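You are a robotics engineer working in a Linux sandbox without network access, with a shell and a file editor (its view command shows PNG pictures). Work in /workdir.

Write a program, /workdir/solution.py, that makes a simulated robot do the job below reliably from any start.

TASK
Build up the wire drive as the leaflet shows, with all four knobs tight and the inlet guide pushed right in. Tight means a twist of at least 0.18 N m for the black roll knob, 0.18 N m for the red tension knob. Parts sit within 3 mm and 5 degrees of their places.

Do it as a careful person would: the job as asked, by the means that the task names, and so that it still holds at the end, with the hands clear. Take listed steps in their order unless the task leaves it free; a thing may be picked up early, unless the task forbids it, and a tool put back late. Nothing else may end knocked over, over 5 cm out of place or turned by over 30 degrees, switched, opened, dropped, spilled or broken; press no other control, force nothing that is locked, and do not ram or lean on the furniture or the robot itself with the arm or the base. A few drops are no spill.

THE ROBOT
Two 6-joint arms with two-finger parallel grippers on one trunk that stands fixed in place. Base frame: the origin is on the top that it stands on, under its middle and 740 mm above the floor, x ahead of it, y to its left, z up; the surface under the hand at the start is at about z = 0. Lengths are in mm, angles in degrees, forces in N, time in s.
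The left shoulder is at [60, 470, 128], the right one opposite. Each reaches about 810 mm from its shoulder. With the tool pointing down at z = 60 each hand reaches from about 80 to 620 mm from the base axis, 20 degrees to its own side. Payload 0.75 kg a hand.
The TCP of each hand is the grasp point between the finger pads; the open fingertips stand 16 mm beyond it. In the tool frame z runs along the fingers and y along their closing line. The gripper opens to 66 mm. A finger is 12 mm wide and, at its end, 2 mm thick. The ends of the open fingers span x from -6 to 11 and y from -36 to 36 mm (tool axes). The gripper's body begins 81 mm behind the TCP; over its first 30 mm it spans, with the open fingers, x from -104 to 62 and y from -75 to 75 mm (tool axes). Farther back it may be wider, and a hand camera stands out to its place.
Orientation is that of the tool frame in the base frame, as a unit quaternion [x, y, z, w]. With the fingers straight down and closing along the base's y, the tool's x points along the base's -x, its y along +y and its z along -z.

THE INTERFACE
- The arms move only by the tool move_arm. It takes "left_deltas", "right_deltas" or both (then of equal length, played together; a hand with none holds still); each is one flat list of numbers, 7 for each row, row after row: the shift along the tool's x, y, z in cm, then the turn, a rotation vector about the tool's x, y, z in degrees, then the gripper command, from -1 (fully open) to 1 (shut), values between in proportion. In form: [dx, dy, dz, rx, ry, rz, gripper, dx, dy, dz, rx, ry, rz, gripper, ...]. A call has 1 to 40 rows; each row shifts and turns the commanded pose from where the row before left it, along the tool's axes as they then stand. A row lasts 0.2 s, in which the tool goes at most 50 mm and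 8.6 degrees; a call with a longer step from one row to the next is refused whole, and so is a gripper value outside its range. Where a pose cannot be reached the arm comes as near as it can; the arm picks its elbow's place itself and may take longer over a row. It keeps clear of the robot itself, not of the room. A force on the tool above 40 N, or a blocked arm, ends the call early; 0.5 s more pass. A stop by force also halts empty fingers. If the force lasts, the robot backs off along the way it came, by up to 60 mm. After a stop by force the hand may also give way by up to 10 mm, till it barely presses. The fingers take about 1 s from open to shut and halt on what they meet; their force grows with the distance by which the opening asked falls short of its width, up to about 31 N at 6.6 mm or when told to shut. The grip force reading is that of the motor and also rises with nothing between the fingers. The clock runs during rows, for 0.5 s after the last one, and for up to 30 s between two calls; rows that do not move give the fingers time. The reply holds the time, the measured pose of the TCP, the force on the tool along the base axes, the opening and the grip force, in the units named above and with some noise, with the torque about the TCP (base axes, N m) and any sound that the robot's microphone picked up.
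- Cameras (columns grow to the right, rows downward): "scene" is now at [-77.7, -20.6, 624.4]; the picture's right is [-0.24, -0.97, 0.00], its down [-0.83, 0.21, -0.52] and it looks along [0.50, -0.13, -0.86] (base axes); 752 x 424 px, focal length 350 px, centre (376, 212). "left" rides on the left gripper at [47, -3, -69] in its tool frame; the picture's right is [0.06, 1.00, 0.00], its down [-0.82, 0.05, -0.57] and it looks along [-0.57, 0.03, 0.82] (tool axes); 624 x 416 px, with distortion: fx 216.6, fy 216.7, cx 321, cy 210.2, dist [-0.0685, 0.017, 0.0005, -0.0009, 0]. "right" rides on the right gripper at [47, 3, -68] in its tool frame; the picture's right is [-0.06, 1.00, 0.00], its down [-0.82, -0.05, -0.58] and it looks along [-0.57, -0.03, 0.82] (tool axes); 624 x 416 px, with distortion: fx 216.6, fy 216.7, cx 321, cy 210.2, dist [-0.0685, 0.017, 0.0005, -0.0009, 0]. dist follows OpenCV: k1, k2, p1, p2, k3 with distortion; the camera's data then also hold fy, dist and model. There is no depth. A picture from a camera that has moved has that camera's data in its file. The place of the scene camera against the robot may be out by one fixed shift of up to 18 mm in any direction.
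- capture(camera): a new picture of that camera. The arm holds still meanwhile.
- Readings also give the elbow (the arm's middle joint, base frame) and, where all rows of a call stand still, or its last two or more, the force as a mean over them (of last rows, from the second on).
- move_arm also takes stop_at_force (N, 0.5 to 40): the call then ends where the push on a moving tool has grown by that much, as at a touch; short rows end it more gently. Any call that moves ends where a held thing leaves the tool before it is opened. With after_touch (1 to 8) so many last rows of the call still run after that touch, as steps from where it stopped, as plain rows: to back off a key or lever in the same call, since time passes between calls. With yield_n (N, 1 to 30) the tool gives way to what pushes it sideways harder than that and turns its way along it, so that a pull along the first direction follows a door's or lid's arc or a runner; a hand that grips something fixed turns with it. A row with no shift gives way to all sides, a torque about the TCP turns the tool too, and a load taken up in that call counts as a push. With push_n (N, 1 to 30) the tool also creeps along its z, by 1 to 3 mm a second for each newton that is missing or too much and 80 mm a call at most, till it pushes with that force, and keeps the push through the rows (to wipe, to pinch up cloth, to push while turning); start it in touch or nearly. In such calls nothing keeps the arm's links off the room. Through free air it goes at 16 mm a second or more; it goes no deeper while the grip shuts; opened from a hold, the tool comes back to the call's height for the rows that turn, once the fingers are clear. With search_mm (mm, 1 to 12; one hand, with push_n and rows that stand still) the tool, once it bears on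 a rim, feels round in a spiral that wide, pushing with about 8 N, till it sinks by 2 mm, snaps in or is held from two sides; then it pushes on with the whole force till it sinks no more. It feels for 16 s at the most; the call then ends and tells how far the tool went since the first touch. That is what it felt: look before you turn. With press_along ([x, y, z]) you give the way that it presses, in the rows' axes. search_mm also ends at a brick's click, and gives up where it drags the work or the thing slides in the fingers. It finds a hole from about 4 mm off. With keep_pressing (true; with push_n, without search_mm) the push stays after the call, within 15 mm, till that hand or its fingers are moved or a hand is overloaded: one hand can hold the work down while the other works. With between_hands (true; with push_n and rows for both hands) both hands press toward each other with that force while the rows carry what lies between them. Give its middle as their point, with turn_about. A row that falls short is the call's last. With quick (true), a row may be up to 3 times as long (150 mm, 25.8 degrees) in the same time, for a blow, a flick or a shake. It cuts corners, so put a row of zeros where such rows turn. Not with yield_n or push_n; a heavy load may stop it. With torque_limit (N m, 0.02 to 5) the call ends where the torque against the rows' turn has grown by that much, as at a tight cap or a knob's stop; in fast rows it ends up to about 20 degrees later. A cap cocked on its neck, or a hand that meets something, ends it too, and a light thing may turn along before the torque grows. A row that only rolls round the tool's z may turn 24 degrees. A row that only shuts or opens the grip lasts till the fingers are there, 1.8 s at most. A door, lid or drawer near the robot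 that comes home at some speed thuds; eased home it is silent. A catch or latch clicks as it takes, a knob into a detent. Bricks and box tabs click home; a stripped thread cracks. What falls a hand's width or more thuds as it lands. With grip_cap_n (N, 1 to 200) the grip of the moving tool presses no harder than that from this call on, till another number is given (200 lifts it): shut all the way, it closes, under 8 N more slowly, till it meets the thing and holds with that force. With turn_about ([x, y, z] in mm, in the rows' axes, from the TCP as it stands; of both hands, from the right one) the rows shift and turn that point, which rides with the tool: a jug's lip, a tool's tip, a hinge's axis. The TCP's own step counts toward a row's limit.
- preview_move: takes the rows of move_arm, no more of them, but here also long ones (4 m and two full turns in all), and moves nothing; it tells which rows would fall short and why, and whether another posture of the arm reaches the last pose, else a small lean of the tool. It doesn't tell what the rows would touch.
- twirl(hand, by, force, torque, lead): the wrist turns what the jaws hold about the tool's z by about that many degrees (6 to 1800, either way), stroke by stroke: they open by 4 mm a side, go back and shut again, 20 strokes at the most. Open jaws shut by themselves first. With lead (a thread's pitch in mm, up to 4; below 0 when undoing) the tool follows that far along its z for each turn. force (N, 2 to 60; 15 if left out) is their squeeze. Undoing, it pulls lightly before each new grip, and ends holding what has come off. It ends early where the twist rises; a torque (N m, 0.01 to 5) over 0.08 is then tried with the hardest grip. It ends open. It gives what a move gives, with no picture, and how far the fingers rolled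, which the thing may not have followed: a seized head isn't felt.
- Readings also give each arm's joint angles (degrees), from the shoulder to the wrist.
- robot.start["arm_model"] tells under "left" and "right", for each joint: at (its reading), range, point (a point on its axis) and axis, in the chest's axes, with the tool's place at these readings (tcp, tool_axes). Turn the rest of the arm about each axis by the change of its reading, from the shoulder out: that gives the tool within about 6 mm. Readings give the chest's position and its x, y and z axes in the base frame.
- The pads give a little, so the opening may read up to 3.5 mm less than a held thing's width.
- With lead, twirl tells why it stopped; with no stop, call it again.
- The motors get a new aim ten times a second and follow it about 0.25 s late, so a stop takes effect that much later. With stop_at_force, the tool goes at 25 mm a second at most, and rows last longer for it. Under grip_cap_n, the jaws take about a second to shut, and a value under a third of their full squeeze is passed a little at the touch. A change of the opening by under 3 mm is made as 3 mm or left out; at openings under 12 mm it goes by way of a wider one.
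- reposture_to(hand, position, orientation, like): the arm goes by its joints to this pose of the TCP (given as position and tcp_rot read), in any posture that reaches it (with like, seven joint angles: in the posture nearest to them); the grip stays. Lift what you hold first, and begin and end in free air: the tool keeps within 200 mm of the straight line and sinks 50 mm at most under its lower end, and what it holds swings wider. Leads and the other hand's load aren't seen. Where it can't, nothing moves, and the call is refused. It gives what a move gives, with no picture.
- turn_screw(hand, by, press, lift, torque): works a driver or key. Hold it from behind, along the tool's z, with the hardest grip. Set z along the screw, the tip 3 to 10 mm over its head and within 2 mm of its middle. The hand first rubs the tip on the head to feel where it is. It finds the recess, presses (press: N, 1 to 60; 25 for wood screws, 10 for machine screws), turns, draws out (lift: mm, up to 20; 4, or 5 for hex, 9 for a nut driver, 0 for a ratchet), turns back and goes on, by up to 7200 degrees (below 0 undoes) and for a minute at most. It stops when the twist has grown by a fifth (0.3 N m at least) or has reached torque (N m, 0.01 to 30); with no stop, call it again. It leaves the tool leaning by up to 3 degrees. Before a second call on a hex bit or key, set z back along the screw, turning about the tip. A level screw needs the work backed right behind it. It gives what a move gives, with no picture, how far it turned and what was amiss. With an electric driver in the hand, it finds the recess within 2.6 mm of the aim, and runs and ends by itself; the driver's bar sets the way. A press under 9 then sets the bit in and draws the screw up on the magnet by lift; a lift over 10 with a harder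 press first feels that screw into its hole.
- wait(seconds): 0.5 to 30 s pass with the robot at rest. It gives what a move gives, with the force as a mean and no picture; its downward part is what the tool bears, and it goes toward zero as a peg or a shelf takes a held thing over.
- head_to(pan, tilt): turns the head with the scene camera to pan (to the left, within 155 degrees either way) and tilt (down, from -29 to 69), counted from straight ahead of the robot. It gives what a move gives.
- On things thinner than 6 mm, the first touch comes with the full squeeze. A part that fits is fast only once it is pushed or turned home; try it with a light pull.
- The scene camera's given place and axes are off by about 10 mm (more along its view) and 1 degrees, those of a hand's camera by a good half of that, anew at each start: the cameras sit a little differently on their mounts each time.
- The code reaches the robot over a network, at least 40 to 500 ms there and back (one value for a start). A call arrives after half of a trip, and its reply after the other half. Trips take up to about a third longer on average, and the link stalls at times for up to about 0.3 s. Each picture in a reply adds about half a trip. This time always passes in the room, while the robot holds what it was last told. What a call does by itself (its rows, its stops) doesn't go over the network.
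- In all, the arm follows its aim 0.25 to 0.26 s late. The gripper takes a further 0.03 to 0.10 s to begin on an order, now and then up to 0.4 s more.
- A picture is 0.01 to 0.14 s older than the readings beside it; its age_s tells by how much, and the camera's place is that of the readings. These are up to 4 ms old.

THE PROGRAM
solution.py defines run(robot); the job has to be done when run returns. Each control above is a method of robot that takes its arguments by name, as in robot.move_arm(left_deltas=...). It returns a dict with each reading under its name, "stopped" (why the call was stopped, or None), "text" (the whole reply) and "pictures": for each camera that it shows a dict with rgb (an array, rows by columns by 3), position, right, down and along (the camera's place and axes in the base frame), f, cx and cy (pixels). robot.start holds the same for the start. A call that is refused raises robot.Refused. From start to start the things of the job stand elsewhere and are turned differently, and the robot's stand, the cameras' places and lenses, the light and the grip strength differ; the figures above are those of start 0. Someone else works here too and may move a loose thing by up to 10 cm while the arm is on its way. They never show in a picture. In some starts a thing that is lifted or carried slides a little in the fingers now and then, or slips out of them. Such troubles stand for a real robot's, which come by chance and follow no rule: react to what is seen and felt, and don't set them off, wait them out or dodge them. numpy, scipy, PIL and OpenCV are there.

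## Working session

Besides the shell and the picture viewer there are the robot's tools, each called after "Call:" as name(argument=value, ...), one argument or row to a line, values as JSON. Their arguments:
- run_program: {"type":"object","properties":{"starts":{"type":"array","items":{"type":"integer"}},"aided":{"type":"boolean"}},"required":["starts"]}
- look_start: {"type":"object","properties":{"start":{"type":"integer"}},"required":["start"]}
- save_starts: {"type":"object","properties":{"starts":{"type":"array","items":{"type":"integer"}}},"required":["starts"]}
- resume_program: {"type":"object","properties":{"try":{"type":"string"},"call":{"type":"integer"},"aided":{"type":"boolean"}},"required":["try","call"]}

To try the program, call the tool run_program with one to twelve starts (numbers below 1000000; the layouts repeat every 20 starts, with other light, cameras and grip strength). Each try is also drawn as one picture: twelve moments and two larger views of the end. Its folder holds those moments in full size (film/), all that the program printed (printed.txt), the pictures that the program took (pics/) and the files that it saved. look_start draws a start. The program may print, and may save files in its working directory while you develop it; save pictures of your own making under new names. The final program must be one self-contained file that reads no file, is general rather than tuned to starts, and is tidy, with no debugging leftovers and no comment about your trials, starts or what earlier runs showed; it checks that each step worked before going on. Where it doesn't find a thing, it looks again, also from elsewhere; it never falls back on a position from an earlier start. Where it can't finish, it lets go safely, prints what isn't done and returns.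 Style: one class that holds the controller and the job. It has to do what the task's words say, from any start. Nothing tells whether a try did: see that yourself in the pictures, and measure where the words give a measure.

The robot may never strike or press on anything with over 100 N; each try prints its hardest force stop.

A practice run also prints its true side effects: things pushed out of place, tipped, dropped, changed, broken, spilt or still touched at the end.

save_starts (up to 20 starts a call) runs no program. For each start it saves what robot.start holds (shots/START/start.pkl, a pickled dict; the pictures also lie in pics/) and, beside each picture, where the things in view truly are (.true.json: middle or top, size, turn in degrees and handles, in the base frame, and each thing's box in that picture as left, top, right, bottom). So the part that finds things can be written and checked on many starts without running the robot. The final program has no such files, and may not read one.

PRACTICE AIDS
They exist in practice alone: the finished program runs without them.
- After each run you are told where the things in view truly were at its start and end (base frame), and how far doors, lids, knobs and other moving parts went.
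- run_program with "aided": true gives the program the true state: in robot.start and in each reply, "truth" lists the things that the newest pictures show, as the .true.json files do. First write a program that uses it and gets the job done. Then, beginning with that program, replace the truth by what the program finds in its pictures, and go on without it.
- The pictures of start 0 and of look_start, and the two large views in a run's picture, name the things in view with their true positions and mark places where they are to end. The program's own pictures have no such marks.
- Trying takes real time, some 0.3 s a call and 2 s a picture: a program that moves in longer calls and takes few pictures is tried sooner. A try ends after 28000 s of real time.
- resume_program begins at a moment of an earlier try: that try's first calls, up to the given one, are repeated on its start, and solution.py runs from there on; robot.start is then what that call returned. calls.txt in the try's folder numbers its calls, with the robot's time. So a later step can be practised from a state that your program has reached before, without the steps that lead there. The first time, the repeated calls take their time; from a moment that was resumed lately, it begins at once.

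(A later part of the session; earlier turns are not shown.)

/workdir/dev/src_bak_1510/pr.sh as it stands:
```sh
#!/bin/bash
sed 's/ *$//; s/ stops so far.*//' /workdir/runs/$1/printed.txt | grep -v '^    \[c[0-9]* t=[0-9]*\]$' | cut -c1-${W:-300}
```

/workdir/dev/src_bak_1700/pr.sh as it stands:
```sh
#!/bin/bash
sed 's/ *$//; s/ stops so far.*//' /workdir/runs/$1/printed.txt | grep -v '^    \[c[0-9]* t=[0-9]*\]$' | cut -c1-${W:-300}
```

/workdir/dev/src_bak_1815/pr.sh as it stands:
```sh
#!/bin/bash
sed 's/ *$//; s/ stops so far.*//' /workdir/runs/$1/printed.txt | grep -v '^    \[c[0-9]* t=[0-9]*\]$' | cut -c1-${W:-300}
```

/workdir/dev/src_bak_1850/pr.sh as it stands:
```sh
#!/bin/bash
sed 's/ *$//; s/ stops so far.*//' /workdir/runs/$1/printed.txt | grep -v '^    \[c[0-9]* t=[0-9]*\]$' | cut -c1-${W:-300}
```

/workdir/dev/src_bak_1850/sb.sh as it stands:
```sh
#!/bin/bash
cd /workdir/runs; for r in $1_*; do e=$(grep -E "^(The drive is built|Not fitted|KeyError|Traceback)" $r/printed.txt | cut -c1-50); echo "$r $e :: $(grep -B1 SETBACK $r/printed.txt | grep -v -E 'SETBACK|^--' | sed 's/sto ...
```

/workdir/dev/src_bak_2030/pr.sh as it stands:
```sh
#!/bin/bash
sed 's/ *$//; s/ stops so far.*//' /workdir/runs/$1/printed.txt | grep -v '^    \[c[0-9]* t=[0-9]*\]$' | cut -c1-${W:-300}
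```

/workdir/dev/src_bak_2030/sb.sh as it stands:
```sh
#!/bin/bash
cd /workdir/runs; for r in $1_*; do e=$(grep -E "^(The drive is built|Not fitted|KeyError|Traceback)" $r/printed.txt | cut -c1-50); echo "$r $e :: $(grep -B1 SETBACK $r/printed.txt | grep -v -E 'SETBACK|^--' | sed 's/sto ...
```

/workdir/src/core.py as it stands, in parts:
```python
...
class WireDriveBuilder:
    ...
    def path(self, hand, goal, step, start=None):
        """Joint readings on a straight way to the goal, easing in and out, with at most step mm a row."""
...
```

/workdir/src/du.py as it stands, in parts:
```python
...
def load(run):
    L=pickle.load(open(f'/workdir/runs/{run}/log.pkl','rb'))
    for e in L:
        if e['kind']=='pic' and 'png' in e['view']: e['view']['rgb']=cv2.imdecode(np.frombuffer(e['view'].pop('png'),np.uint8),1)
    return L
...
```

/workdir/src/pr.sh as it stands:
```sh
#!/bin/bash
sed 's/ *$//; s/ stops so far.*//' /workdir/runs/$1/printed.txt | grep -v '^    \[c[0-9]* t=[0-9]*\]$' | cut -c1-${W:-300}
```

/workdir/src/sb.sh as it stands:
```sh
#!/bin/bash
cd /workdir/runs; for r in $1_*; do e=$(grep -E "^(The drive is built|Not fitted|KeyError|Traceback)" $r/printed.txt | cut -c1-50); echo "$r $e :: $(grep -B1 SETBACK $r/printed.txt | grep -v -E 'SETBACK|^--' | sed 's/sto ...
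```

Call:
run_program(
  starts=[212,213,214,215,216,217,218,219,220,221,222,223],
)

```text
start 212: the program ran to its end; ended at 1391 s after 708 calls; force stops 0; side effects: none; picture: runs/039_start212/film.png
truly, at the start (base frame, mm): centre guide middle [80.0, 69.0, 17.0], turned 18.0 degrees; inlet guide middle [344.0, 288.0, 8.0], turned 96.0 degrees; drive gear middle [474.0, 147.0, 12.0], turned 136.0 degrees; blue feed roll middle [404.0, -175.0, 7.0], turned 39.0 degrees; pressure arm middle [130.0, -189.0, 14.0], turned -86.0 degrees; drive gear middle [321.0, 212.0, 12.0], turned 16.0 degrees; blue feed roll middle [167.0, 58.0, 7.0], turned 83.0 degrees; pressure arm middle [348.0, -336.0, 14.0], turned 12.0 degrees; black roll knob middle [237.0, -112.0, 10.0], turned 54.0 degrees; red tension knob middle [169.0, -70.0, 14.0], turned 106.0 degrees; black roll knob middle [340.0, -236.0, 10.0], turned 16.0 degrees; red tension knob middle [233.0, -257.0, 14.0], turned -104.0 degrees; wire drive leaflet middle [656.0, -46.0, 133.0], turned -90.0 degrees
truly, at the end (base frame, mm): centre guide middle [340.0, 0.0, 67.0], turned 89.0 degrees; inlet guide middle [340.0, 93.0, 69.0], turned -168.0 degrees; drive gear middle [320.0, 40.0, 64.0], turned 49.0 degrees; blue feed roll middle [320.0, 41.0, 69.0], turned 114.0 degrees; pressure arm middle [369.0, 40.0, 64.0], turned -90.0 degrees; drive gear middle [320.0, -40.0, 64.0], turned -74.0 degrees; blue feed roll middle [320.0, -40.0, 69.0], turned 172.0 degrees; pressure arm middle [369.0, -40.0, 64.0], turned -90.0 degrees; black roll knob middle [319.0, 40.0, 85.0], turned 137.0 degrees; red tension knob middle [384.0, 63.0, 86.0], turned -11.0 degrees; black roll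 knob middle [320.0, -40.0, 85.0], turned -149.0 degrees; red tension knob middle [384.0, -63.0, 86.0], turned 72.0 degrees

start 213: the program ran to its end; ended at 1366 s after 774 calls; force stops 0; side effects: none; picture: runs/039_start213/film.png
truly, at the start (base frame, mm): centre guide middle [228.0, 126.0, 17.0], turned -86.0 degrees; inlet guide middle [282.0, 114.0, 8.0], turned 87.0 degrees; drive gear middle [148.0, -125.0, 12.0], turned -100.0 degrees; blue feed roll middle [70.0, 110.0, 7.0], turned -141.0 degrees; pressure arm middle [358.0, -224.0, 14.0], turned -18.0 degrees; drive gear middle [277.0, 210.0, 12.0], turned 147.0 degrees; blue feed roll middle [513.0, 253.0, 7.0], turned -32.0 degrees; pressure arm middle [460.0, -376.0, 14.0], turned 161.0 degrees; black roll knob middle [229.0, -275.0, 10.0], turned -98.0 degrees; red tension knob middle [253.0, -188.0, 14.0], turned 129.0 degrees; black roll knob middle [281.0, -326.0, 10.0], turned -97.0 degrees; red tension knob middle [137.0, -264.0, 14.0], turned 66.0 degrees; wire drive leaflet middle [553.0, -24.0, 133.0], turned -90.0 degrees
truly, at the end (base frame, mm): centre guide middle [290.0, -50.0, 67.0], turned -88.0 degrees; inlet guide middle [290.0, 43.0, 69.0], turned -12.0 degrees; drive gear middle [270.0, -90.0, 64.0], turned -137.0 degrees; blue feed roll middle [270.0, -89.0, 69.0], turned -64.0 degrees; pressure arm middle [319.0, -90.0, 64.0], turned -90.0 degrees; drive gear middle [270.0, -10.0, 64.0], turned 47.0 degrees; blue feed roll middle [270.0, -9.0, 69.0], turned -30.0 degrees; pressure arm middle [319.0, -9.0, 64.0], turned -91.0 degrees; black roll knob middle [270.0, -10.0, 85.0], turned 110.0 degrees; red tension knob middle [334.0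, -113.0, 86.0], turned -91.0 degrees; black roll knob middle [270.0, -90.0, 85.0], turned 107.0 degrees; red tension knob middle [334.0, 13.0, 86.0], turned -79.0 degrees

start 214: the program ran to its end; ended at 1318 s after 727 calls; force stops 0; side effects: none; picture: runs/039_start214/film.png
truly, at the start (base frame, mm): centre guide middle [100.0, 93.0, 17.0], turned -85.0 degrees; inlet guide middle [305.0, 249.0, 8.0], turned 83.0 degrees; drive gear middle [507.0, 308.0, 12.0], turned 154.0 degrees; blue feed roll middle [472.0, 53.0, 7.0], turned -129.0 degrees; pressure arm middle [401.0, -401.0, 14.0], turned -123.0 degrees; drive gear middle [373.0, 146.0, 12.0], turned -37.0 degrees; blue feed roll middle [371.0, 234.0, 7.0], turned 61.0 degrees; pressure arm middle [65.0, -190.0, 14.0], turned -177.0 degrees; black roll knob middle [394.0, -148.0, 10.0], turned 42.0 degrees; red tension knob middle [235.0, -164.0, 14.0], turned 112.0 degrees; black roll knob middle [300.0, -193.0, 10.0], turned -52.0 degrees; red tension knob middle [170.0, -214.0, 14.0], turned 48.0 degrees; wire drive leaflet middle [620.0, -54.0, 133.0], turned -92.0 degrees
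truly, at the end (base frame, mm): centre guide middle [340.0, 0.0, 67.0], turned 88.0 degrees; inlet guide middle [340.0, 93.0, 69.0], turned -176.0 degrees; drive gear middle [320.0, -40.0, 64.0], turned 71.0 degrees; blue feed roll middle [320.0, 40.0, 69.0], turned -115.0 degrees; pressure arm middle [368.0, 40.0, 64.0], turned -90.0 degrees; drive gear middle [320.0, 40.0, 64.0], turned 13.0 degrees; blue feed roll middle [320.0, -40.0, 69.0], turned -34.0 degrees; pressure arm middle [369.0, -40.0, 64.0], turned -89.0 degrees; black roll knob middle [320.0, -40.0, 85.0], turned -165.0 degrees; red tension knob middle [384.0, -63.0, 86.0], turned -57.0 degrees; black roll knob middle [319.0, 40.0, 85.0], turned 28.0 degrees; red tension knob middle [384.0, 63.0, 86.0], turned 17.0 degrees

start 215: the program ran to its end; ended at 1438 s after 728 calls; force stops 0; side effects: none; picture: runs/039_start215/film.png
truly, at the start (base frame, mm): centre guide middle [215.0, 6.0, 17.0], turned -45.0 degrees; inlet guide middle [235.0, 288.0, 8.0], turned 107.0 degrees; drive gear middle [253.0, 147.0, 12.0], turned -168.0 degrees; blue feed roll middle [352.0, 182.0, 7.0], turned 159.0 degrees; pressure arm middle [453.0, -201.0, 14.0], turned -38.0 degrees; drive gear middle [588.0, 208.0, 12.0], turned 25.0 degrees; blue feed roll middle [154.0, -60.0, 7.0], turned 144.0 degrees; pressure arm middle [415.0, -371.0, 14.0], turned 78.0 degrees; black roll knob middle [252.0, -132.0, 10.0], turned 168.0 degrees; red tension knob middle [301.0, -151.0, 14.0], turned 94.0 degrees; black roll knob middle [294.0, -235.0, 10.0], turned -99.0 degrees; red tension knob middle [232.0, -311.0, 14.0], turned -74.0 degrees; wire drive leaflet middle [631.0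, -100.0, 133.0], turned -86.0 degrees
truly, at the end (base frame, mm): centre guide middle [340.0, 1.0, 67.0], turned 90.0 degrees; inlet guide middle [340.0, 93.0, 69.0], turned -63.0 degrees; drive gear middle [320.0, 40.0, 64.0], turned 105.0 degrees; blue feed roll middle [320.0, 40.0, 69.0], turned 53.0 degrees; pressure arm middle [368.0, -40.0, 64.0], turned -90.0 degrees; drive gear middle [319.0, -40.0, 64.0], turned -33.0 degrees; blue feed roll middle [319.0, -39.0, 69.0], turned 69.0 degrees; pressure arm middle [369.0, 40.0, 64.0], turned -90.0 degrees; black roll knob middle [320.0, -40.0, 85.0], turned -6.0 degrees; red tension knob middle [384.0, -63.0, 86.0], turned -88.0 degrees; black roll knob middle [319.0, 40.0, 85.0], turned -16.0 degrees; red tension knob middle [384.0, 63.0, 86.0], turned -145.0 degrees

start 216: the program ran to its end; ended at 1393 s after 817 calls; force stops 0; side effects: none; picture: runs/039_start216/film.png
truly, at the start (base frame, mm): centre guide middle [284.0, 217.0, 17.0], turned -90.0 degrees; inlet guide middle [223.0, 288.0, 8.0], turned 80.0 degrees; drive gear middle [312.0, 327.0, 12.0], turned 74.0 degrees; blue feed roll middle [229.0, 41.0, 7.0], turned -174.0 degrees; pressure arm middle [204.0, -50.0, 14.0], turned -90.0 degrees; drive gear middle [378.0, 157.0, 12.0], turned -35.0 degrees; blue feed roll middle [99.0, 20.0, 7.0], turned -108.0 degrees; pressure arm middle [544.0, -350.0, 14.0], turned 142.0 degrees; black roll knob middle [399.0, -181.0, 10.0], turned -45.0 degrees; red tension knob middle [248.0, -180.0, 14.0], turned -145.0 degrees; black roll knob middle [406.0, -305.0, 10.0], turned -84.0 degrees; red tension knob middle [147.0, -219.0, 14.0], turned -66.0 degrees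; wire drive leaflet middle [597.0, -52.0, 133.0], turned -99.0 degrees
truly, at the end (base frame, mm): centre guide middle [340.0, 0.0, 67.0], turned 89.0 degrees; inlet guide middle [340.0, 93.0, 69.0], turned -176.0 degrees; drive gear middle [320.0, -40.0, 64.0], turned -14.0 degrees; blue feed roll middle [320.0, 41.0, 69.0], turned 88.0 degrees; pressure arm middle [369.0, 40.0, 64.0], turned -91.0 degrees; drive gear middle [319.0, 40.0, 64.0], turned -129.0 degrees; blue feed roll middle [320.0, -40.0, 69.0], turned -45.0 degrees; pressure arm middle [369.0, -39.0, 64.0], turned -90.0 degrees; black roll knob middle [319.0, 40.0, 85.0], turned 38.0 degrees; red tension knob middle [384.0, -63.0, 86.0], turned 28.0 degrees; black roll knob middle [320.0, -40.0, 85.0], turned 122.0 degrees; red tension knob middle [384.0, 63.0, 86.0], turned -99.0 degrees

start 217: the program ran to its end; ended at 1448 s after 766 calls; force stops 0; side effects: none; picture: runs/039_start217/film.png
truly, at the start (base frame, mm): centre guide middle [186.0, 73.0, 17.0], turned 177.0 degrees; inlet guide middle [326.0, 93.0, 8.0], turned 91.0 degrees; drive gear middle [92.0, -77.0, 12.0], turned -27.0 degrees; blue feed roll middle [152.0, -159.0, 7.0], turned 18.0 degrees; pressure arm middle [479.0, -30.0, 14.0], turned -163.0 degrees; drive gear middle [146.0, 210.0, 12.0], turned -149.0 degrees; blue feed roll middle [414.0, 212.0, 7.0], turned 132.0 degrees; pressure arm middle [404.0, -389.0, 14.0], turned 110.0 degrees; black roll knob middle [366.0, -266.0, 10.0], turned 62.0 degrees; red tension knob middle [204.0, -277.0, 14.0], turned 89.0 degrees; black roll knob middle [223.0, -341.0, 10.0], turned -84.0 degrees; red tension knob middle [157.0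, -297.0, 14.0], turned -37.0 degrees; wire drive leaflet middle [655.0, -60.0, 133.0], turned -91.0 degrees
truly, at the end (base frame, mm): centre guide middle [340.0, -100.0, 67.0], turned 92.0 degrees; inlet guide middle [340.0, -7.0, 69.0], turned -13.0 degrees; drive gear middle [320.0, -140.0, 64.0], turned -93.0 degrees; blue feed roll middle [320.0, -60.0, 69.0], turned 37.0 degrees; pressure arm middle [369.0, -140.0, 64.0], turned -90.0 degrees; drive gear middle [320.0, -60.0, 64.0], turned -42.0 degrees; blue feed roll middle [319.0, -140.0, 69.0], turned 151.0 degrees; pressure arm middle [369.0, -60.0, 64.0], turned -90.0 degrees; black roll knob middle [320.0, -60.0, 85.0], turned 172.0 degrees; red tension knob middle [384.0, -37.0, 86.0], turned -81.0 degrees; black roll knob middle [320.0, -140.0, 85.0], turned -29.0 degrees; red tension knob middle [384.0, -163.0, 86.0], turned 112.0 degrees

start 218: the program ran to its end; ended at 1300 s after 688 calls; force stops 0; side effects: none; picture: runs/039_start218/film.png
truly, at the start (base frame, mm): centre guide middle [272.0, 76.0, 17.0], turned -56.0 degrees; inlet guide middle [163.0, 99.0, 8.0], turned 69.0 degrees; drive gear middle [88.0, 164.0, 12.0], turned -71.0 degrees; blue feed roll middle [503.0, -63.0, 7.0], turned 178.0 degrees; pressure arm middle [440.0, -293.0, 14.0], turned -8.0 degrees; drive gear middle [160.0, 30.0, 12.0], turned -178.0 degrees; blue feed roll middle [390.0, 127.0, 7.0], turned -93.0 degrees; pressure arm middle [260.0, -467.0, 14.0], turned -171.0 degrees; black roll knob middle [254.0, -228.0, 10.0], turned -74.0 degrees; red tension knob middle [183.0, -213.0, 14.0], turned 87.0 degrees; black roll knob middle [455.0, -382.0, 10.0], turned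 -89.0 degrees; red tension knob middle [281.0, -353.0, 14.0], turned -9.0 degrees; wire drive leaflet middle [665.0, -156.0, 133.0], turned -90.0 degrees
truly, at the end (base frame, mm): centre guide middle [340.0, -100.0, 67.0], turned 90.0 degrees; inlet guide middle [340.0, -7.0, 69.0], turned -12.0 degrees; drive gear middle [319.0, -140.0, 64.0], turned -17.0 degrees; blue feed roll middle [319.0, -140.0, 69.0], turned -170.0 degrees; pressure arm middle [368.0, -60.0, 64.0], turned -90.0 degrees; drive gear middle [319.0, -60.0, 64.0], turned 103.0 degrees; blue feed roll middle [319.0, -60.0, 69.0], turned -156.0 degrees; pressure arm middle [369.0, -140.0, 64.0], turned -90.0 degrees; black roll knob middle [319.0, -140.0, 85.0], turned 108.0 degrees; red tension knob middle [384.0, -37.0, 86.0], turned -76.0 degrees; black roll knob middle [320.0, -60.0, 85.0], turned 114.0 degrees; red tension knob middle [384.0, -163.0, 86.0], turned 177.0 degrees

start 219: the program ran to its end; ended at 1237 s after 687 calls; force stops 0; side effects: none; picture: runs/039_start219/film.png
truly, at the start (base frame, mm): centre guide middle [186.0, 1.0, 17.0], turned -22.0 degrees; inlet guide middle [99.0, 30.0, 8.0], turned 61.0 degrees; drive gear middle [418.0, -35.0, 12.0], turned 105.0 degrees; blue feed roll middle [134.0, -78.0, 7.0], turned -114.0 degrees; pressure arm middle [423.0, -447.0, 14.0], turned -137.0 degrees; drive gear middle [258.0, 159.0, 12.0], turned -22.0 degrees; blue feed roll middle [366.0, 53.0, 7.0], turned -63.0 degrees; pressure arm middle [49.0, -236.0, 14.0], turned 173.0 degrees; black roll knob middle [263.0, -293.0, 10.0], turned -32.0 degrees; red tension knob middle [125.0, -159.0, 14.0], turned -41.0 degrees;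 black roll knob middle [177.0, -243.0, 10.0], turned -72.0 degrees; red tension knob middle [258.0, -420.0, 14.0], turned 16.0 degrees; wire drive leaflet middle [603.0, -151.0, 133.0], turned -89.0 degrees
truly, at the end (base frame, mm): centre guide middle [290.0, -100.0, 67.0], turned 89.0 degrees; inlet guide middle [290.0, -7.0, 69.0], turned -108.0 degrees; drive gear middle [270.0, -60.0, 64.0], turned 135.0 degrees; blue feed roll middle [270.0, -139.0, 69.0], turned 155.0 degrees; pressure arm middle [319.0, -60.0, 64.0], turned -90.0 degrees; drive gear middle [270.0, -140.0, 64.0], turned -28.0 degrees; blue feed roll middle [269.0, -60.0, 69.0], turned 13.0 degrees; pressure arm middle [319.0, -140.0, 64.0], turned -90.0 degrees; black roll knob middle [270.0, -140.0, 85.0], turned 164.0 degrees; red tension knob middle [334.0, -163.0, 86.0], turned 25.0 degrees; black roll knob middle [270.0, -60.0, 85.0], turned 126.0 degrees; red tension knob middle [334.0, -37.0, 86.0], turned -150.0 degrees; wire drive leaflet middle [603.0, -151.0, 133.0], turned -89.0 degrees

start 220: the program ran to its end; ended at 1392 s after 667 calls; force stops 0; side effects: none; picture: runs/039_start220/film.png
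truly, at the start (base frame, mm): centre guide middle [194.0, 51.0, 17.0], turned -174.0 degrees; inlet guide middle [227.0, 163.0, 8.0], turned 127.0 degrees; drive gear middle [296.0, 121.0, 12.0], turned 83.0 degrees; blue feed roll middle [435.0, -188.0, 7.0], turned 120.0 degrees; pressure arm middle [340.0, -267.0, 14.0], turned 73.0 degrees; drive gear middle [402.0, 235.0, 12.0], turned -21.0 degrees; blue feed roll middle [448.0, -11.0, 7.0], turned 177.0 degrees; pressure arm middle [431.0, -351.0, 14.0], turned -103.0 degrees; black roll knob middle [175.0, -125.0, 10.0], turned -13.0 degrees; red tension knob middle [257.0, -284.0, 14.0], turned -173.0 degrees; black roll knob middle [332.0, -354.0, 10.0], turned -91.0 degrees; red tension knob middle [136.0, -279.0, 14.0], turned -172.0 degrees; wire drive leaflet middle [603.0, -126.0, 133.0], turned -89.0 degrees
truly, at the end (base frame, mm): centre guide middle [290.0, -100.0, 67.0], turned -90.0 degrees; inlet guide middle [290.0, -6.0, 69.0], turned -96.0 degrees; drive gear middle [269.0, -60.0, 64.0], turned -2.0 degrees; blue feed roll middle [269.0, -60.0, 69.0], turned -151.0 degrees; pressure arm middle [319.0, -139.0, 64.0], turned -90.0 degrees; drive gear middle [270.0, -140.0, 64.0], turned -69.0 degrees; blue feed roll middle [270.0, -139.0, 69.0], turned -141.0 degrees; pressure arm middle [319.0, -59.0, 64.0], turned -91.0 degrees; black roll knob middle [270.0, -60.0, 85.0], turned -169.0 degrees; red tension knob middle [334.0, -37.0, 86.0], turned 30.0 degrees; black roll knob middle [270.0, -140.0, 85.0], turned 108.0 degrees; red tension knob middle [334.0, -163.0, 86.0], turned 26.0 degrees

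start 221: the program ran to its end; ended at 1259 s after 689 calls; force stops 0; side effects: none; picture: runs/039_start221/film.png
truly, at the start (base frame, mm): centre guide middle [122.0, 147.0, 17.0], turned 84.0 degrees; inlet guide middle [271.0, 155.0, 8.0], turned 75.0 degrees; drive gear middle [430.0, 232.0, 12.0], turned 82.0 degrees; blue feed roll middle [438.0, -135.0, 7.0], turned 7.0 degrees; pressure arm middle [573.0, -322.0, 14.0], turned -5.0 degrees; drive gear middle [442.0, 347.0, 12.0], turned 94.0 degrees; blue feed roll middle [357.0, 276.0, 7.0], turned 7.0 degrees; pressure arm middle [145.0, -169.0, 14.0], turned -109.0 degrees; black roll knob middle [241.0, -92.0, 10.0], turned -90.0 degrees; red tension knob middle [284.0, -243.0, 14.0], turned -93.0 degrees; black roll knob middle [356.0, -183.0, 10.0], turned -116.0 degrees; red tension knob middle [382.0, -237.0, 14.0], turned -147.0 degrees; wire drive leaflet middle [604.0, 3.0, 133.0], turned -88.0 degrees
truly, at the end (base frame, mm): centre guide middle [340.0, 1.0, 67.0], turned -92.0 degrees; inlet guide middle [340.0, 93.0, 69.0], turned -94.0 degrees; drive gear middle [319.0, 40.0, 64.0], turned -13.0 degrees; blue feed roll middle [320.0, -39.0, 69.0], turned 21.0 degrees; pressure arm middle [369.0, -40.0, 64.0], turned -89.0 degrees; drive gear middle [319.0, -40.0, 64.0], turned 11.0 degrees; blue feed roll middle [320.0, 40.0, 69.0], turned -52.0 degrees; pressure arm middle [369.0, 41.0, 64.0], turned -90.0 degrees; black roll knob middle [319.0, 40.0, 85.0], turned -7.0 degrees; red tension knob middle [384.0, 63.0, 86.0], turned -158.0 degrees; black roll knob middle [320.0, -40.0, 85.0], turned 58.0 degrees; red tension knob middle [384.0, -63.0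, 86.0], turned 48.0 degrees

start 222: the program ran to its end; ended at 1408 s after 738 calls; force stops 1, the hardest at 40 N; side effects: none; picture: runs/039_start222/film.png
truly, at the start (base frame, mm): centre guide middle [213.0, -22.0, 17.0], turned 108.0 degrees; inlet guide middle [213.0, 82.0, 8.0], turned 124.0 degrees; drive gear middle [330.0, 205.0, 12.0], turned -8.0 degrees; blue feed roll middle [431.0, 134.0, 7.0], turned 83.0 degrees; pressure arm middle [223.0, -149.0, 14.0], turned -85.0 degrees; drive gear middle [446.0, 25.0, 12.0], turned -158.0 degrees; blue feed roll middle [155.0, -30.0, 7.0], turned -169.0 degrees; pressure arm middle [431.0, -336.0, 14.0], turned -4.0 degrees; black roll knob middle [341.0, -294.0, 10.0], turned -112.0 degrees; red tension knob middle [336.0, -229.0, 14.0], turned -55.0 degrees; black roll knob middle [295.0, -360.0, 10.0], turned -68.0 degrees; red tension knob middle [171.0, -286.0, 14.0], turned -62.0 degrees; wire drive leaflet middle [625.0, -95.0, 133.0], turned -96.0 degrees
truly, at the end (base frame, mm): centre guide middle [340.0, -100.0, 67.0], turned 91.0 degrees; inlet guide middle [340.0, -7.0, 69.0], turned -4.0 degrees; drive gear middle [320.0, -60.0, 64.0], turned -76.0 degrees; blue feed roll middle [320.0, -140.0, 69.0], turned 129.0 degrees; pressure arm middle [369.0, -140.0, 64.0], turned -89.0 degrees; drive gear middle [320.0, -140.0, 64.0], turned 180.0 degrees; blue feed roll middle [320.0, -60.0, 69.0], turned 176.0 degrees; pressure arm middle [369.0, -60.0, 64.0], turned -89.0 degrees; black roll knob middle [320.0, -60.0, 85.0], turned 86.0 degrees; red tension knob middle [384.0, -163.0, 86.0], turned 37.0 degrees; black roll knob middle [320.0, -140.0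, 85.0], turned 120.0 degrees; red tension knob middle [384.0, -37.0, 86.0], turned 131.0 degrees

start 223: the program ran to its end; ended at 1714 s after 887 calls; force stops 0; side effects: none; picture: runs/039_start223/film.png
truly, at the start (base frame, mm): centre guide middle [183.0, 113.0, 17.0], turned -159.0 degrees; inlet guide middle [103.0, 204.0, 8.0], turned 72.0 degrees; drive gear middle [402.0, 74.0, 12.0], turned -111.0 degrees; blue feed roll middle [146.0, -31.0, 7.0], turned 65.0 degrees; pressure arm middle [407.0, -269.0, 14.0], turned -45.0 degrees; drive gear middle [319.0, 311.0, 12.0], turned 41.0 degrees; blue feed roll middle [261.0, 194.0, 7.0], turned 164.0 degrees; pressure arm middle [429.0, -145.0, 14.0], turned 147.0 degrees; black roll knob middle [318.0, -194.0, 10.0], turned 70.0 degrees; red tension knob middle [199.0, -236.0, 14.0], turned 60.0 degrees; black roll knob middle [279.0, -261.0, 10.0], turned 41.0 degrees; red tension knob middle [182.0, -297.0, 14.0], turned -66.0 degrees; wire drive leaflet middle [602.0, 2.0, 133.0], turned -88.0 degrees
truly, at the end (base frame, mm): centre guide middle [290.0, -50.0, 67.0], turned -89.0 degrees; inlet guide middle [290.0, 43.0, 69.0], turned -52.0 degrees; drive gear middle [269.0, -90.0, 64.0], turned -107.0 degrees; blue feed roll middle [269.0, -90.0, 69.0], turned 2.0 degrees; pressure arm middle [318.0, -10.0, 64.0], turned -90.0 degrees; drive gear middle [270.0, -10.0, 64.0], turned -33.0 degrees; blue feed roll middle [270.0, -11.0, 69.0], turned 109.0 degrees; pressure arm middle [319.0, -89.0, 64.0], turned -90.0 degrees; black roll knob middle [270.0, -90.0, 85.0], turned 156.0 degrees; red tension knob middle [334.0, 13.0, 86.0], turned -100.0 degrees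; black roll knob middle [270.0, -10.0, 85.0], turned -129.0 degrees; red tension knob middle [334.0, -113.0, 86.0], turned 64.0 degrees
```

```bash
cd /workdir/src; ./sb.sh 039; W=230 ./pr.sh 039_start222 | grep -B10 -A16 -E 'SETBACK'; echo; echo -------; W=200 ./pr.sh 039_start223 | grep -B9 -A16 -E 'SETBACK'
```

```text
039_start212 The drive is built. ::  drops 0 tw 0.35 0.41 0.34 0.35 
039_start213 The drive is built. ::  1 feed roll: DROP; drops 1 tw 0.35 0.36 0.38 0.38 
039_start214 The drive is built. ::  drops 0 tw 0.36 0.37 0.35 0.42 
039_start215 The drive is built. ::  1 red knob: the fingers slipped on the knob; drops 0 tw 0.35 0.36 0.29 0.33 
039_start216 The drive is built. ::  1 feed roll: is not found to be home; 1 feed roll: is cocked on its seat; drops 0 tw 0.33 0.33 0.36 0.36 
039_start217 The drive is built. ::  drops 0 tw 0.27 0.39 0.37 0.37 
039_start218 The drive is built. ::  1 feed roll: the fingers did not get hold of the part; drops 0 tw 0.33 0.36 0.37 0.34 
039_start219 The drive is built. ::  drops 0 tw 0.38 0.34 0.39 0.38 
039_start220 The drive is built. ::  drops 0 tw 0.33 0.30 0.34 0.34 
039_start221 The drive is built. ::  drops 0 tw 0.33 0.28 0.31 0.33 
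039_start222 The drive is built. ::  1 inlet guide: is not found to be home; drops 0 tw 0.35 0.35 0.33 0.40 
039_start223 The drive is built. ::  1 gear: DROP; 1 pressure arm: sits badly in the fingers; 2 red knob: the fingers slipped on the knob; drops 1 tw 0.37 0.30 0.35 0.32 
    [c699 t=1352] the left: [-1.1, -0.2, 1.1]
  #122 held inlet guide share 0.79 [ 0.22  0.02  0.17 -0.05 -0.8   0.09] w 15.0
  #122 pressed [-1.    1.94  1.04  3.08  0.78  2.13] [1.8, 15.0, 3.9]
  #123 held inlet guide share 0.81 [ 0.07 -0.03 -0.02 -0.   -0.35 -0.12] w 15.0
  #123 worked 14 [-1.06  1.81  1.07  2.81  0.86  2.08] [0.7, 19.4, -2.7]
    [c703 t=1360] row 10 (left hand): the force on the tool passed its limit at 40 N (the readings are from after the stop)
  #124 held inlet guide share 0.83 [ 0.19 -0.01 -0.21 -0.04 -0.74 -0.16] w 15.0
  #124 worked 20 [-0.98  2.28  1.14  3.08  1.22  1.83] [-0.8, 0.4, 0.0]
  #125 seated 2.2 share 0.70
inlet guide: the part is not found to be home
  #125 SETBACK
  #126 seated 2.2 share 0.71
  #127 seated 2.2 share 0.65
  #127 at grasp [ 0.32  0.7  -0.11 -0.26 -0.01  0.05]
  #128 held inlet guide share 0.73 [ 0.74 -0.13  0.62  0.07 -1.01  0.08] w 15.0
  #128 worked 14 [ 0.42 -0.28 -2.06  0.43  0.81 -0.29] [-6.3, 14.7, 12.6]
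  #129 held inlet guide share 0.85 [-3.05  0.27  5.22 -0.17 14.3   0.29] w 15.0
  #129 worked 20 [  0.64  -4.36 -12.12  15.18   0.89  -0.67] [-15.0, 26.1, 9.4]
  #130 seated 1.2 share 0.88
The drive is built.
END

-------
  #37 worked 10 [-1.48  0.76  4.63  2.13 -0.57  1.91] [-3.2, 4.5, 9.8]
  #38 seated 0.4 share 0.65
  #38 == STEP gear [-20.5 -40.   52. ] t=268
  #38 plan left gear cost 1.6 fit tilt 24 [411.29  76.72  31.01] [279.39 -89.61  81.91]
  #39 loose [('gear', array([409.16,  72.68,   0.47]), 0, 0.8)]
  #39 at grasp [-0.48  0.17  0.5   0.16  0.02  0.09]
  #40 held gear share 0.88 [ 0.25  0.24 -0.81  0.06 -0.63 -0.2 ] w 21.4
    [c155 t=290] row 8 (left hand): the held thing left the tool heard: thud
gear: stopped in row 8 (left hand): the held thing left the tool; the commanded pose is now the measured one
  #40 SETBACK
  #41 survey set() [('pressur', 424.0, -264.0, 0.9), ('pressur', 428.0, -161.0, 0.73), ('gear le', 403.0, 76.0, 0.86), ('inlet g', 109.0, 215.0, 0.86), ('black k', 286.0, -269.0, 0.84), ('red kno', 18
  #41 plan left gear leaning by 25 about 0 cost 0.1 STAGE tilt 14 [410.    77.44  23.61] [217.29  99.71  17.48]
  #42 loose []
  #43 survey set() [('pressur', 424.0, -264.0, 0.9), ('pressur', 428.0, -161.0, 0.72), ('gear le', 436.0, -7.0, 0.9), ('black k', 286.0, -269.0, 0.84), ('inlet g', 109.0, 215.0, 0.83), ('red kno', 187
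  #43 no plan
  #44 survey set() [('pressur', 424.0, -264.0, 0.91), ('pressur', 428.0, -161.0, 0.72), ('gear le', 436.0, -7.0, 0.9), ('inlet g', 109.0, 215.0, 0.86), ('black k', 286.0, -269.0, 0.84), ('red kno', 20
  #44 no plan
  #45 survey set() [('pressur', 424.0, -264.0, 0.9), ('pressur', 428.0, -161.0, 0.72), ('gear le', 436.0, -7.0, 0.9), ('black k', 286.0, -269.0, 0.84), ('inlet g', 109.0, 215.0, 0.83), ('red kno', 187
  #46 survey left 400 330 set() 10
  #47 survey left 430 120 set() 10
  #48 survey left 220 60 set() 10
  #49 survey left 130 200 set() 10
  #50 survey right 400 330 set() 10
  #51 survey right 430 120 set() 10
  #52 survey right 220 60 set() 10
  #53 survey right 130 200 set() 11
--
  #114 lined [ 1.27 -0.74 33.6   0.09 -0.42  0.26] 1.5
  #114 lined [ 1.03 -0.31 33.21 -0.15 -0.31  0.12] 1.1
  #114 lined [ 2.1   1.48 33.27  0.17 -0.34  0.28] 2.6
  #114 lined [ 1.06 -0.17 34.74  0.25 -0.22 -0.04] 1.1
    [c577 t=1124] row 2 (right hand): SANK the right: [-2.2, 1.6, -7.2]
  #115 held pressure arm share 0.73 [-0.05  0.15 -0.01 -0.11  4.27 -0.4 ] w 24.1
  #115 pressed [-1.12 -0.25 27.79 -6.58 -0.26 -0.22] [-2.4, -4.1, -0.6]
  #116 held pressure arm share 0.77 [ 0.13 -0.07 -0.1   0.05 -0.76  0.08] w 23.7
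pressure arm: the part sits badly in the fingers
  #116 SETBACK
  #117 held pressure arm share 0.78 [ 0.64 -0.04 -0.09 -0.1  -3.33  0.29] w 23.7
  #117 set down [ 458.69 -184.2     7.76  -12.81    0.81    0.31] [-5.4, -5.0, -1.1]
  #118 loose [('pressure arm', array([ 458.04, -181.06,   -0.33]), 3, 0.77)]
  #118 plan right pressure arm cost 4.9 fit tilt 0 [ 456.84 -156.49   21.17] [342.26 -67.47  70.63]
  #119 loose [('pressure arm', array([ 458.07, -180.09,   -0.4 ]), 3, 0.8)]
  #119 at grasp [ 0.44 -0.59 -2.16 -0.11  0.1  -0.2 ]
  #120 held pressure arm share 0.94 [-0.38  0.02  0.39 -0.11 -0.27 -0.72] w 23.7
  #121 held pressure arm share 0.96 [-0.15 -0.08  0.17 -0.06 -0.02 -0.1 ] w 23.7
  #122 held pressure arm share 0.90 [-0.08  0.    0.11  0.04 -0.04 -0.01] w 23.7
  #122 lined [ 0.33 -0.34 32.88  0.12  0.02  0.02] 0.5
    [c614 t=1196] the right: [0.1, 2.2, -2.9]
  #123 held pressure arm share 0.83 [-1.42 -0.09 -3.69 -0.04  1.09  1.47] w 23.7
  #123 pressed [ 0.28  0.93  0.71  0.14  0.19 -0.12] [-7.8, -13.7, 7.4]
  #124 seated 0.6 share 0.84
  #124 == STEP red knob [44. 63. 72.] t=1204
  #124 plan right red knob cost 2.9 fit tilt 0 [ 208.39 -239.04   25.46] [342.65  10.95  96.64]
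--
  #135 at grasp [ 0.44 -0.26 -0.46 -0.   -0.2  -0.07]
    [c698 t=1346] row 18 (right hand): the torque grew by the amount asked
  #135 stroke roll 71 [-4.1, -6.6, -2.8] 25.2 21.0 drift 2.1
  #135   twist 0.20 roll 73 drift 0.1
  #135   twist 0.18 roll 77 drift 0.1
  #135   twist 0.22 roll 81 drift 0.4
  #135   twist 0.21 roll 85 drift 1.1
  #135   twist 0.16 roll 89 drift 2.1
red knob: the fingers slipped on the knob
  #135 SETBACK
  #136 seated 0.6 share 0.69
  #137 seated 1.0 share 0.76
  #137 at grasp [-0.54 -0.08 -0.    0.49  0.11  0.01]
    [c726 t=1393] row 2 (right hand): the torque grew by the amount asked
  #137 stroke roll -158 [-3.0, -3.9, 0.4] 25.4 21.2 drift 0.5
  #137   twist 0.15 roll -156 drift 0.2
  #137   twist 0.28 roll -153 drift 0.2
  #137   twist 0.35 roll -149 drift 0.7
  #137 == STEP red knob [ 44. -63.  72.] t=1404
  #137 plan right red knob cost 0.9 fit tilt 0 [ 186.26 -296.48   25.59] [ 341.8  -114.79   96.73]
  #138 loose [('red knob', array([ 185.86, -297.34,   -0.12]), 0, 0.68)]
  #138 at grasp [-0.    0.66  0.08  0.05  0.01  0.08]
  #139 held red knob share 0.70 [-0.53 -0.02  0.87 -0.01  0.06  0.  ] w 25.6
  #140 held red knob share 0.82 [-0.23  0.    0.16 -0.14  0.02 -0.  ] w 25.6
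  #141 held red knob share 0.78 [-0.02 -0.04 -0.    0.01 -0.02  0.01] w 25.6
  #141 lined [-0.13  0.1   8.41 -0.09 -0.1   0.04] 0.2
--
  #148 seated 0.9 share 0.74
  #148 at grasp [ 0.18 -0.06 -1.25 -0.01  0.15  0.06]
    [c803 t=1540] row 18 (right hand): the torque grew by the amount asked
  #148 stroke roll 59 [-1.5, 0.0, 0.7] 25.4 20.8 drift 1.9
  #148   twist 0.18 roll 60 drift 0.1
  #148   twist 0.24 roll 64 drift 0.2
  #148   twist 0.26 roll 68 drift 0.4
  #148   twist 0.02 roll 74 drift 1.5
red knob: the fingers slipped on the knob
  #148 SETBACK
  #149 seated 0.8 share 0.71
  #150 seated 0.5 share 0.67
  #150 at grasp [ 0.48  0.52  0.9   0.13  0.08 -0.28]
    [c829 t=1583] row 3 (right hand): the torque grew by the amount asked
  #150 stroke roll -149 [-0.8, -0.9, -0.4] 25.4 20.6 drift 0.1
  #150   twist 0.24 roll -148 drift 0.0
  #150   twist 0.32 roll -144 drift 0.2
  #150   twist 0.31 roll -140 drift 0.3
  #150   twist 0.30 roll -136 drift 0.8
  #150   twist 0.21 roll -132 drift 1.8
  #150 == STEP inlet guide [ 0. 98. 61.] t=1596
  #150 plan left inlet guide cost 5.9 fit tilt 24 [119.1  214.19  21.  ] [299.04  61.8   81.34]
  #151 loose [('inlet guide', array([109.45, 207.15,   0.34]), -18, 0.65)]
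  #151 plan left inlet guide cost 3.8 fit tilt 15 [115.33 225.28  19.19] [299.07  65.75  79.2 ]
  #152 loose [('inlet guide', array([109.52, 207.2 ,  -0.17]), -18, 0.89)]
  #152 at grasp [-0.24 -0.37  0.92 -0.19 -0.13 -0.1 ]
```

```bash
cd /workdir/src; for r in 038_start203 039_start220 039_start219 039_start221 038_start200; do echo == $r; W=200 ./pr.sh $r | sed -n '/STEP inlet/,$p' | grep -v -E 'loose|at grasp|drive left' | tail -12; done; echo; cat /workdir/runs/03[789]_*/printed.txt | grep -o 'heard: .*' | sort | uniq -c
```

```text
== 038_start203
  #120 lined [-0.27 32.78 -2.29  0.42  0.05  0.19] 2.4
  #120 lined [-0.06 29.59 -0.61  0.01 -0.07 -0.06] 0.5
    [c648 t=1214] the left: [0.0, -5.7, -0.1]
  #121 held inlet guide share 0.94 [ 4.66 -0.02 -0.38 -0.   -1.57  0.02] w 16.9
  #121 pressed [ 1.47  0.03 -0.49  1.68  0.28  0.48] [-2.9, 14.3, 6.5]
  #122 held inlet guide share 1.00 [ 0.29 -0.02 -0.61 -0.04 -0.5   0.06] w 16.9
  #122 worked 14 [1.38 0.25 0.22 1.16 0.57 0.63] [-6.8, 18.2, 1.8]
  #123 held inlet guide share 1.00 [ 0.25 -0.05 -0.58 -0.07 -0.28  0.09] w 16.9
  #123 worked 20 [1.26 0.61 0.9  1.5  0.85 0.45] [-7.1, 23.1, 6.5]
  #124 seated 1.8 share 0.98
The drive is built.
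END
== 039_start220
  #118 held inlet guide share 0.91 [ 0.21  0.02 -0.18  0.22 -0.09  0.27] w 16.9
  #118 lined [-0.57 30.54 -0.35  0.25 -0.1  -0.02] 0.7
    [c653 t=1366] the left: [-0.7, -3.5, 1.4]
  #119 held inlet guide share 0.98 [ 1.95  0.03 -0.21 -0.01  1.18 -0.29] w 16.9
  #119 pressed [-0.44  1.07  0.51  3.65  0.62  0.85] [-0.8, 15.1, -1.7]
  #120 held inlet guide share 0.78 [ 1.66 -0.01  0.31 -0.08 -0.38  0.  ] w 16.9
  #120 worked 14 [ 0.15  0.4  -1.03  3.36  0.27  0.78] [-4.5, 21.4, -1.4]
  #121 held inlet guide share 0.83 [ 1.16 -0.03  0.13 -0.1   0.28  0.05] w 16.9
  #121 worked 20 [ 0.18  0.19 -1.78  4.21  0.16  0.35] [-6.2, 27.3, 0.8]
  #122 seated 1.8 share 0.97
The drive is built.
END
== 039_start219
  #118 lined [-1.22 31.07  0.08  0.09 -0.19 -0.1 ] 1.3
  #118 lined [ 0.13 30.55  0.28 -0.08  0.17  0.08] 0.4
    [c673 t=1216] the left: [0.2, -3.7, -0.6]
  #119 held inlet guide share 0.79 [ 1.99 -0.14 -0.16 -0.02 -0.06  0.25] w 16.8
  #119 pressed [ 0.54 -0.07 -1.27  2.52  0.91 -0.  ] [-6.9, 17.9, -2.1]
  #120 held inlet guide share 0.80 [ 0.27 -0.02 -0.49 -0.13 -0.29  0.4 ] w 16.8
  #120 worked 14 [ 0.47  0.17 -0.87  2.62  0.91 -0.29] [-9.2, 23.0, -1.4]
  #121 held inlet guide share 0.82 [ 1.61  0.02 -0.23 -0.08 -0.21  0.29] w 16.8
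  #121 worked 20 [ 0.65 -0.07 -1.2   2.96  0.84 -0.47] [-12.6, 32.1, 3.4]
  #122 seated 0.9 share 0.98
The drive is built.
END
== 039_start221
  #122 held inlet guide share 0.87 [ 0.1  -0.02 -0.21 -0.04 -0.2  -0.19] w 16.8
  #122 lined [-0.72 31.29 -0.05 -0.    0.31  0.11] 0.6
    [c675 t=1237] the left: [-2.1, -2.0, 1.2]
  #123 held inlet guide share 0.93 [-1.7  -0.23 -0.62 -0.12  0.69  0.48] w 16.8
  #123 pressed [ 0.09  0.24  1.18  2.15 -1.08  2.04] [5.6, 13.4, 4.5]
  #124 held inlet guide share 0.91 [-0.14 -0.07  0.1  -0.02  0.28 -0.03] w 16.8
  #124 worked 14 [ 0.14  0.36  1.12  2.01 -0.55  2.23] [-0.2, 21.0, -0.1]
  #125 held inlet guide share 0.96 [-0.39  0.04  0.05 -0.07  0.27  0.1 ] w 17.2
  #125 worked 20 [ 0.18  0.37  0.91  1.91 -0.33  2.16] [-1.9, 24.7, 0.2]
  #126 seated 0.4 share 0.86
The drive is built.
END
== 038_start200
  #113 held inlet guide share 0.69 [ 0.16 -0.01 -0.58 -0.11  0.28  0.06] w 16.7
  #113 lined [-0.29 31.36  0.03  0.11  0.12 -0.03] 0.3
    [c619 t=1170] the left: [0.4, -3.7, -0.4]
  #114 held inlet guide share 0.97 [ 1.18  0.12  0.27  0.04 -0.14 -0.24] w 14.8
  #114 pressed [ 0.38  0.22 -1.58  2.11  1.43 -0.03] [-4.2, 16.2, 9.8]
  #115 held inlet guide share 1.00 [ 0.07  0.04 -0.08  0.07 -0.17 -0.2 ] w 14.8
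  #115 worked 14 [ 0.33  0.26 -1.53  2.19  1.86  0.31] [-5.3, 18.3, 3.7]
  #116 held inlet guide share 0.97 [ 0.4   0.06  0.01  0.08 -0.03 -0.06] w 14.8
  #116 worked 20 [ 0.45 -0.29 -2.01  2.42  2.2   0.36] [-8.1, 25.5, 6.9]
  #117 seated 1.3 share 0.94
The drive is built.
END

      1 heard: thud
```

```bash
cd /workdir/src; python - <<'E'
from du import *
import glob,os
for d in sorted(glob.glob('/workdir/runs/035_*'))[:12]:
    r=os.path.basename(d); L=[e for e in load(r) if e['kind']=='pic' and e['truth']]
    t=L[-1]['truth']; t=t['things'] if isinstance(t,dict) else t
    print(r,[(x['name'],x['centre']) for x in t if x['name'] in('inlet guide','centre guide')])
print([x for x in t if 'inlet' in x['name']]); print({x['name'] for x in t})
E
```

```text
035_start160 [('centre guide', [250.0, -46.0, 67.0]), ('inlet guide', [229.0, 164.0, 8.0])]
035_start161 [('centre guide', [355.0, -2.0, 65.0]), ('inlet guide', [271.0, 155.0, 8.0])]
035_start162 [('centre guide', [340.0, -100.0, 67.0]), ('inlet guide', [340.0, -7.0, 69.0])]
035_start163 [('centre guide', [290.0, -50.0, 67.0]), ('inlet guide', [103.0, 204.0, 8.0])]
035_start164 [('centre guide', [340.0, -99.0, 67.0]), ('inlet guide', [340.0, -7.0, 69.0])]
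035_start165 [('centre guide', [209.0, 104.0, 17.0]), ('inlet guide', [333.0, 146.0, 8.0])]
035_start166 [('centre guide', [240.0, -50.0, 67.0]), ('inlet guide', [98.0, 214.0, 8.0])]
035_start167 [('centre guide', [340.0, -100.0, 67.0]), ('inlet guide', [340.0, -7.0, 69.0])]
035_start168 [('centre guide', [340.0, 0.0, 67.0]), ('inlet guide', [340.0, 93.0, 69.0])]
035_start169 [('centre guide', [340.0, 50.0, 67.0]), ('inlet guide', [340.0, 144.0, 69.0])]
035_start170 [('centre guide', [272.0, 66.0, 69.0]), ('inlet guide', [323.0, 297.0, 8.0])]
035_start186 [('centre guide', [240.0, -50.0, 67.0]), ('inlet guide', [98.0, 214.0, 8.0])]
[{'name': 'inlet guide', 'centre': [98.0, 214.0, 8.0], 'size': [16.0, 18.0, 47.0], 'yaw': 60.0, 'tilt': 90, 'foot_top_z': [0.0, 16.0]}]
{'centre guide', 'red tension knob', 'inlet guide', 'pressure arm', 'blue feed roll', 'drive gear', 'black roll knob'}
```

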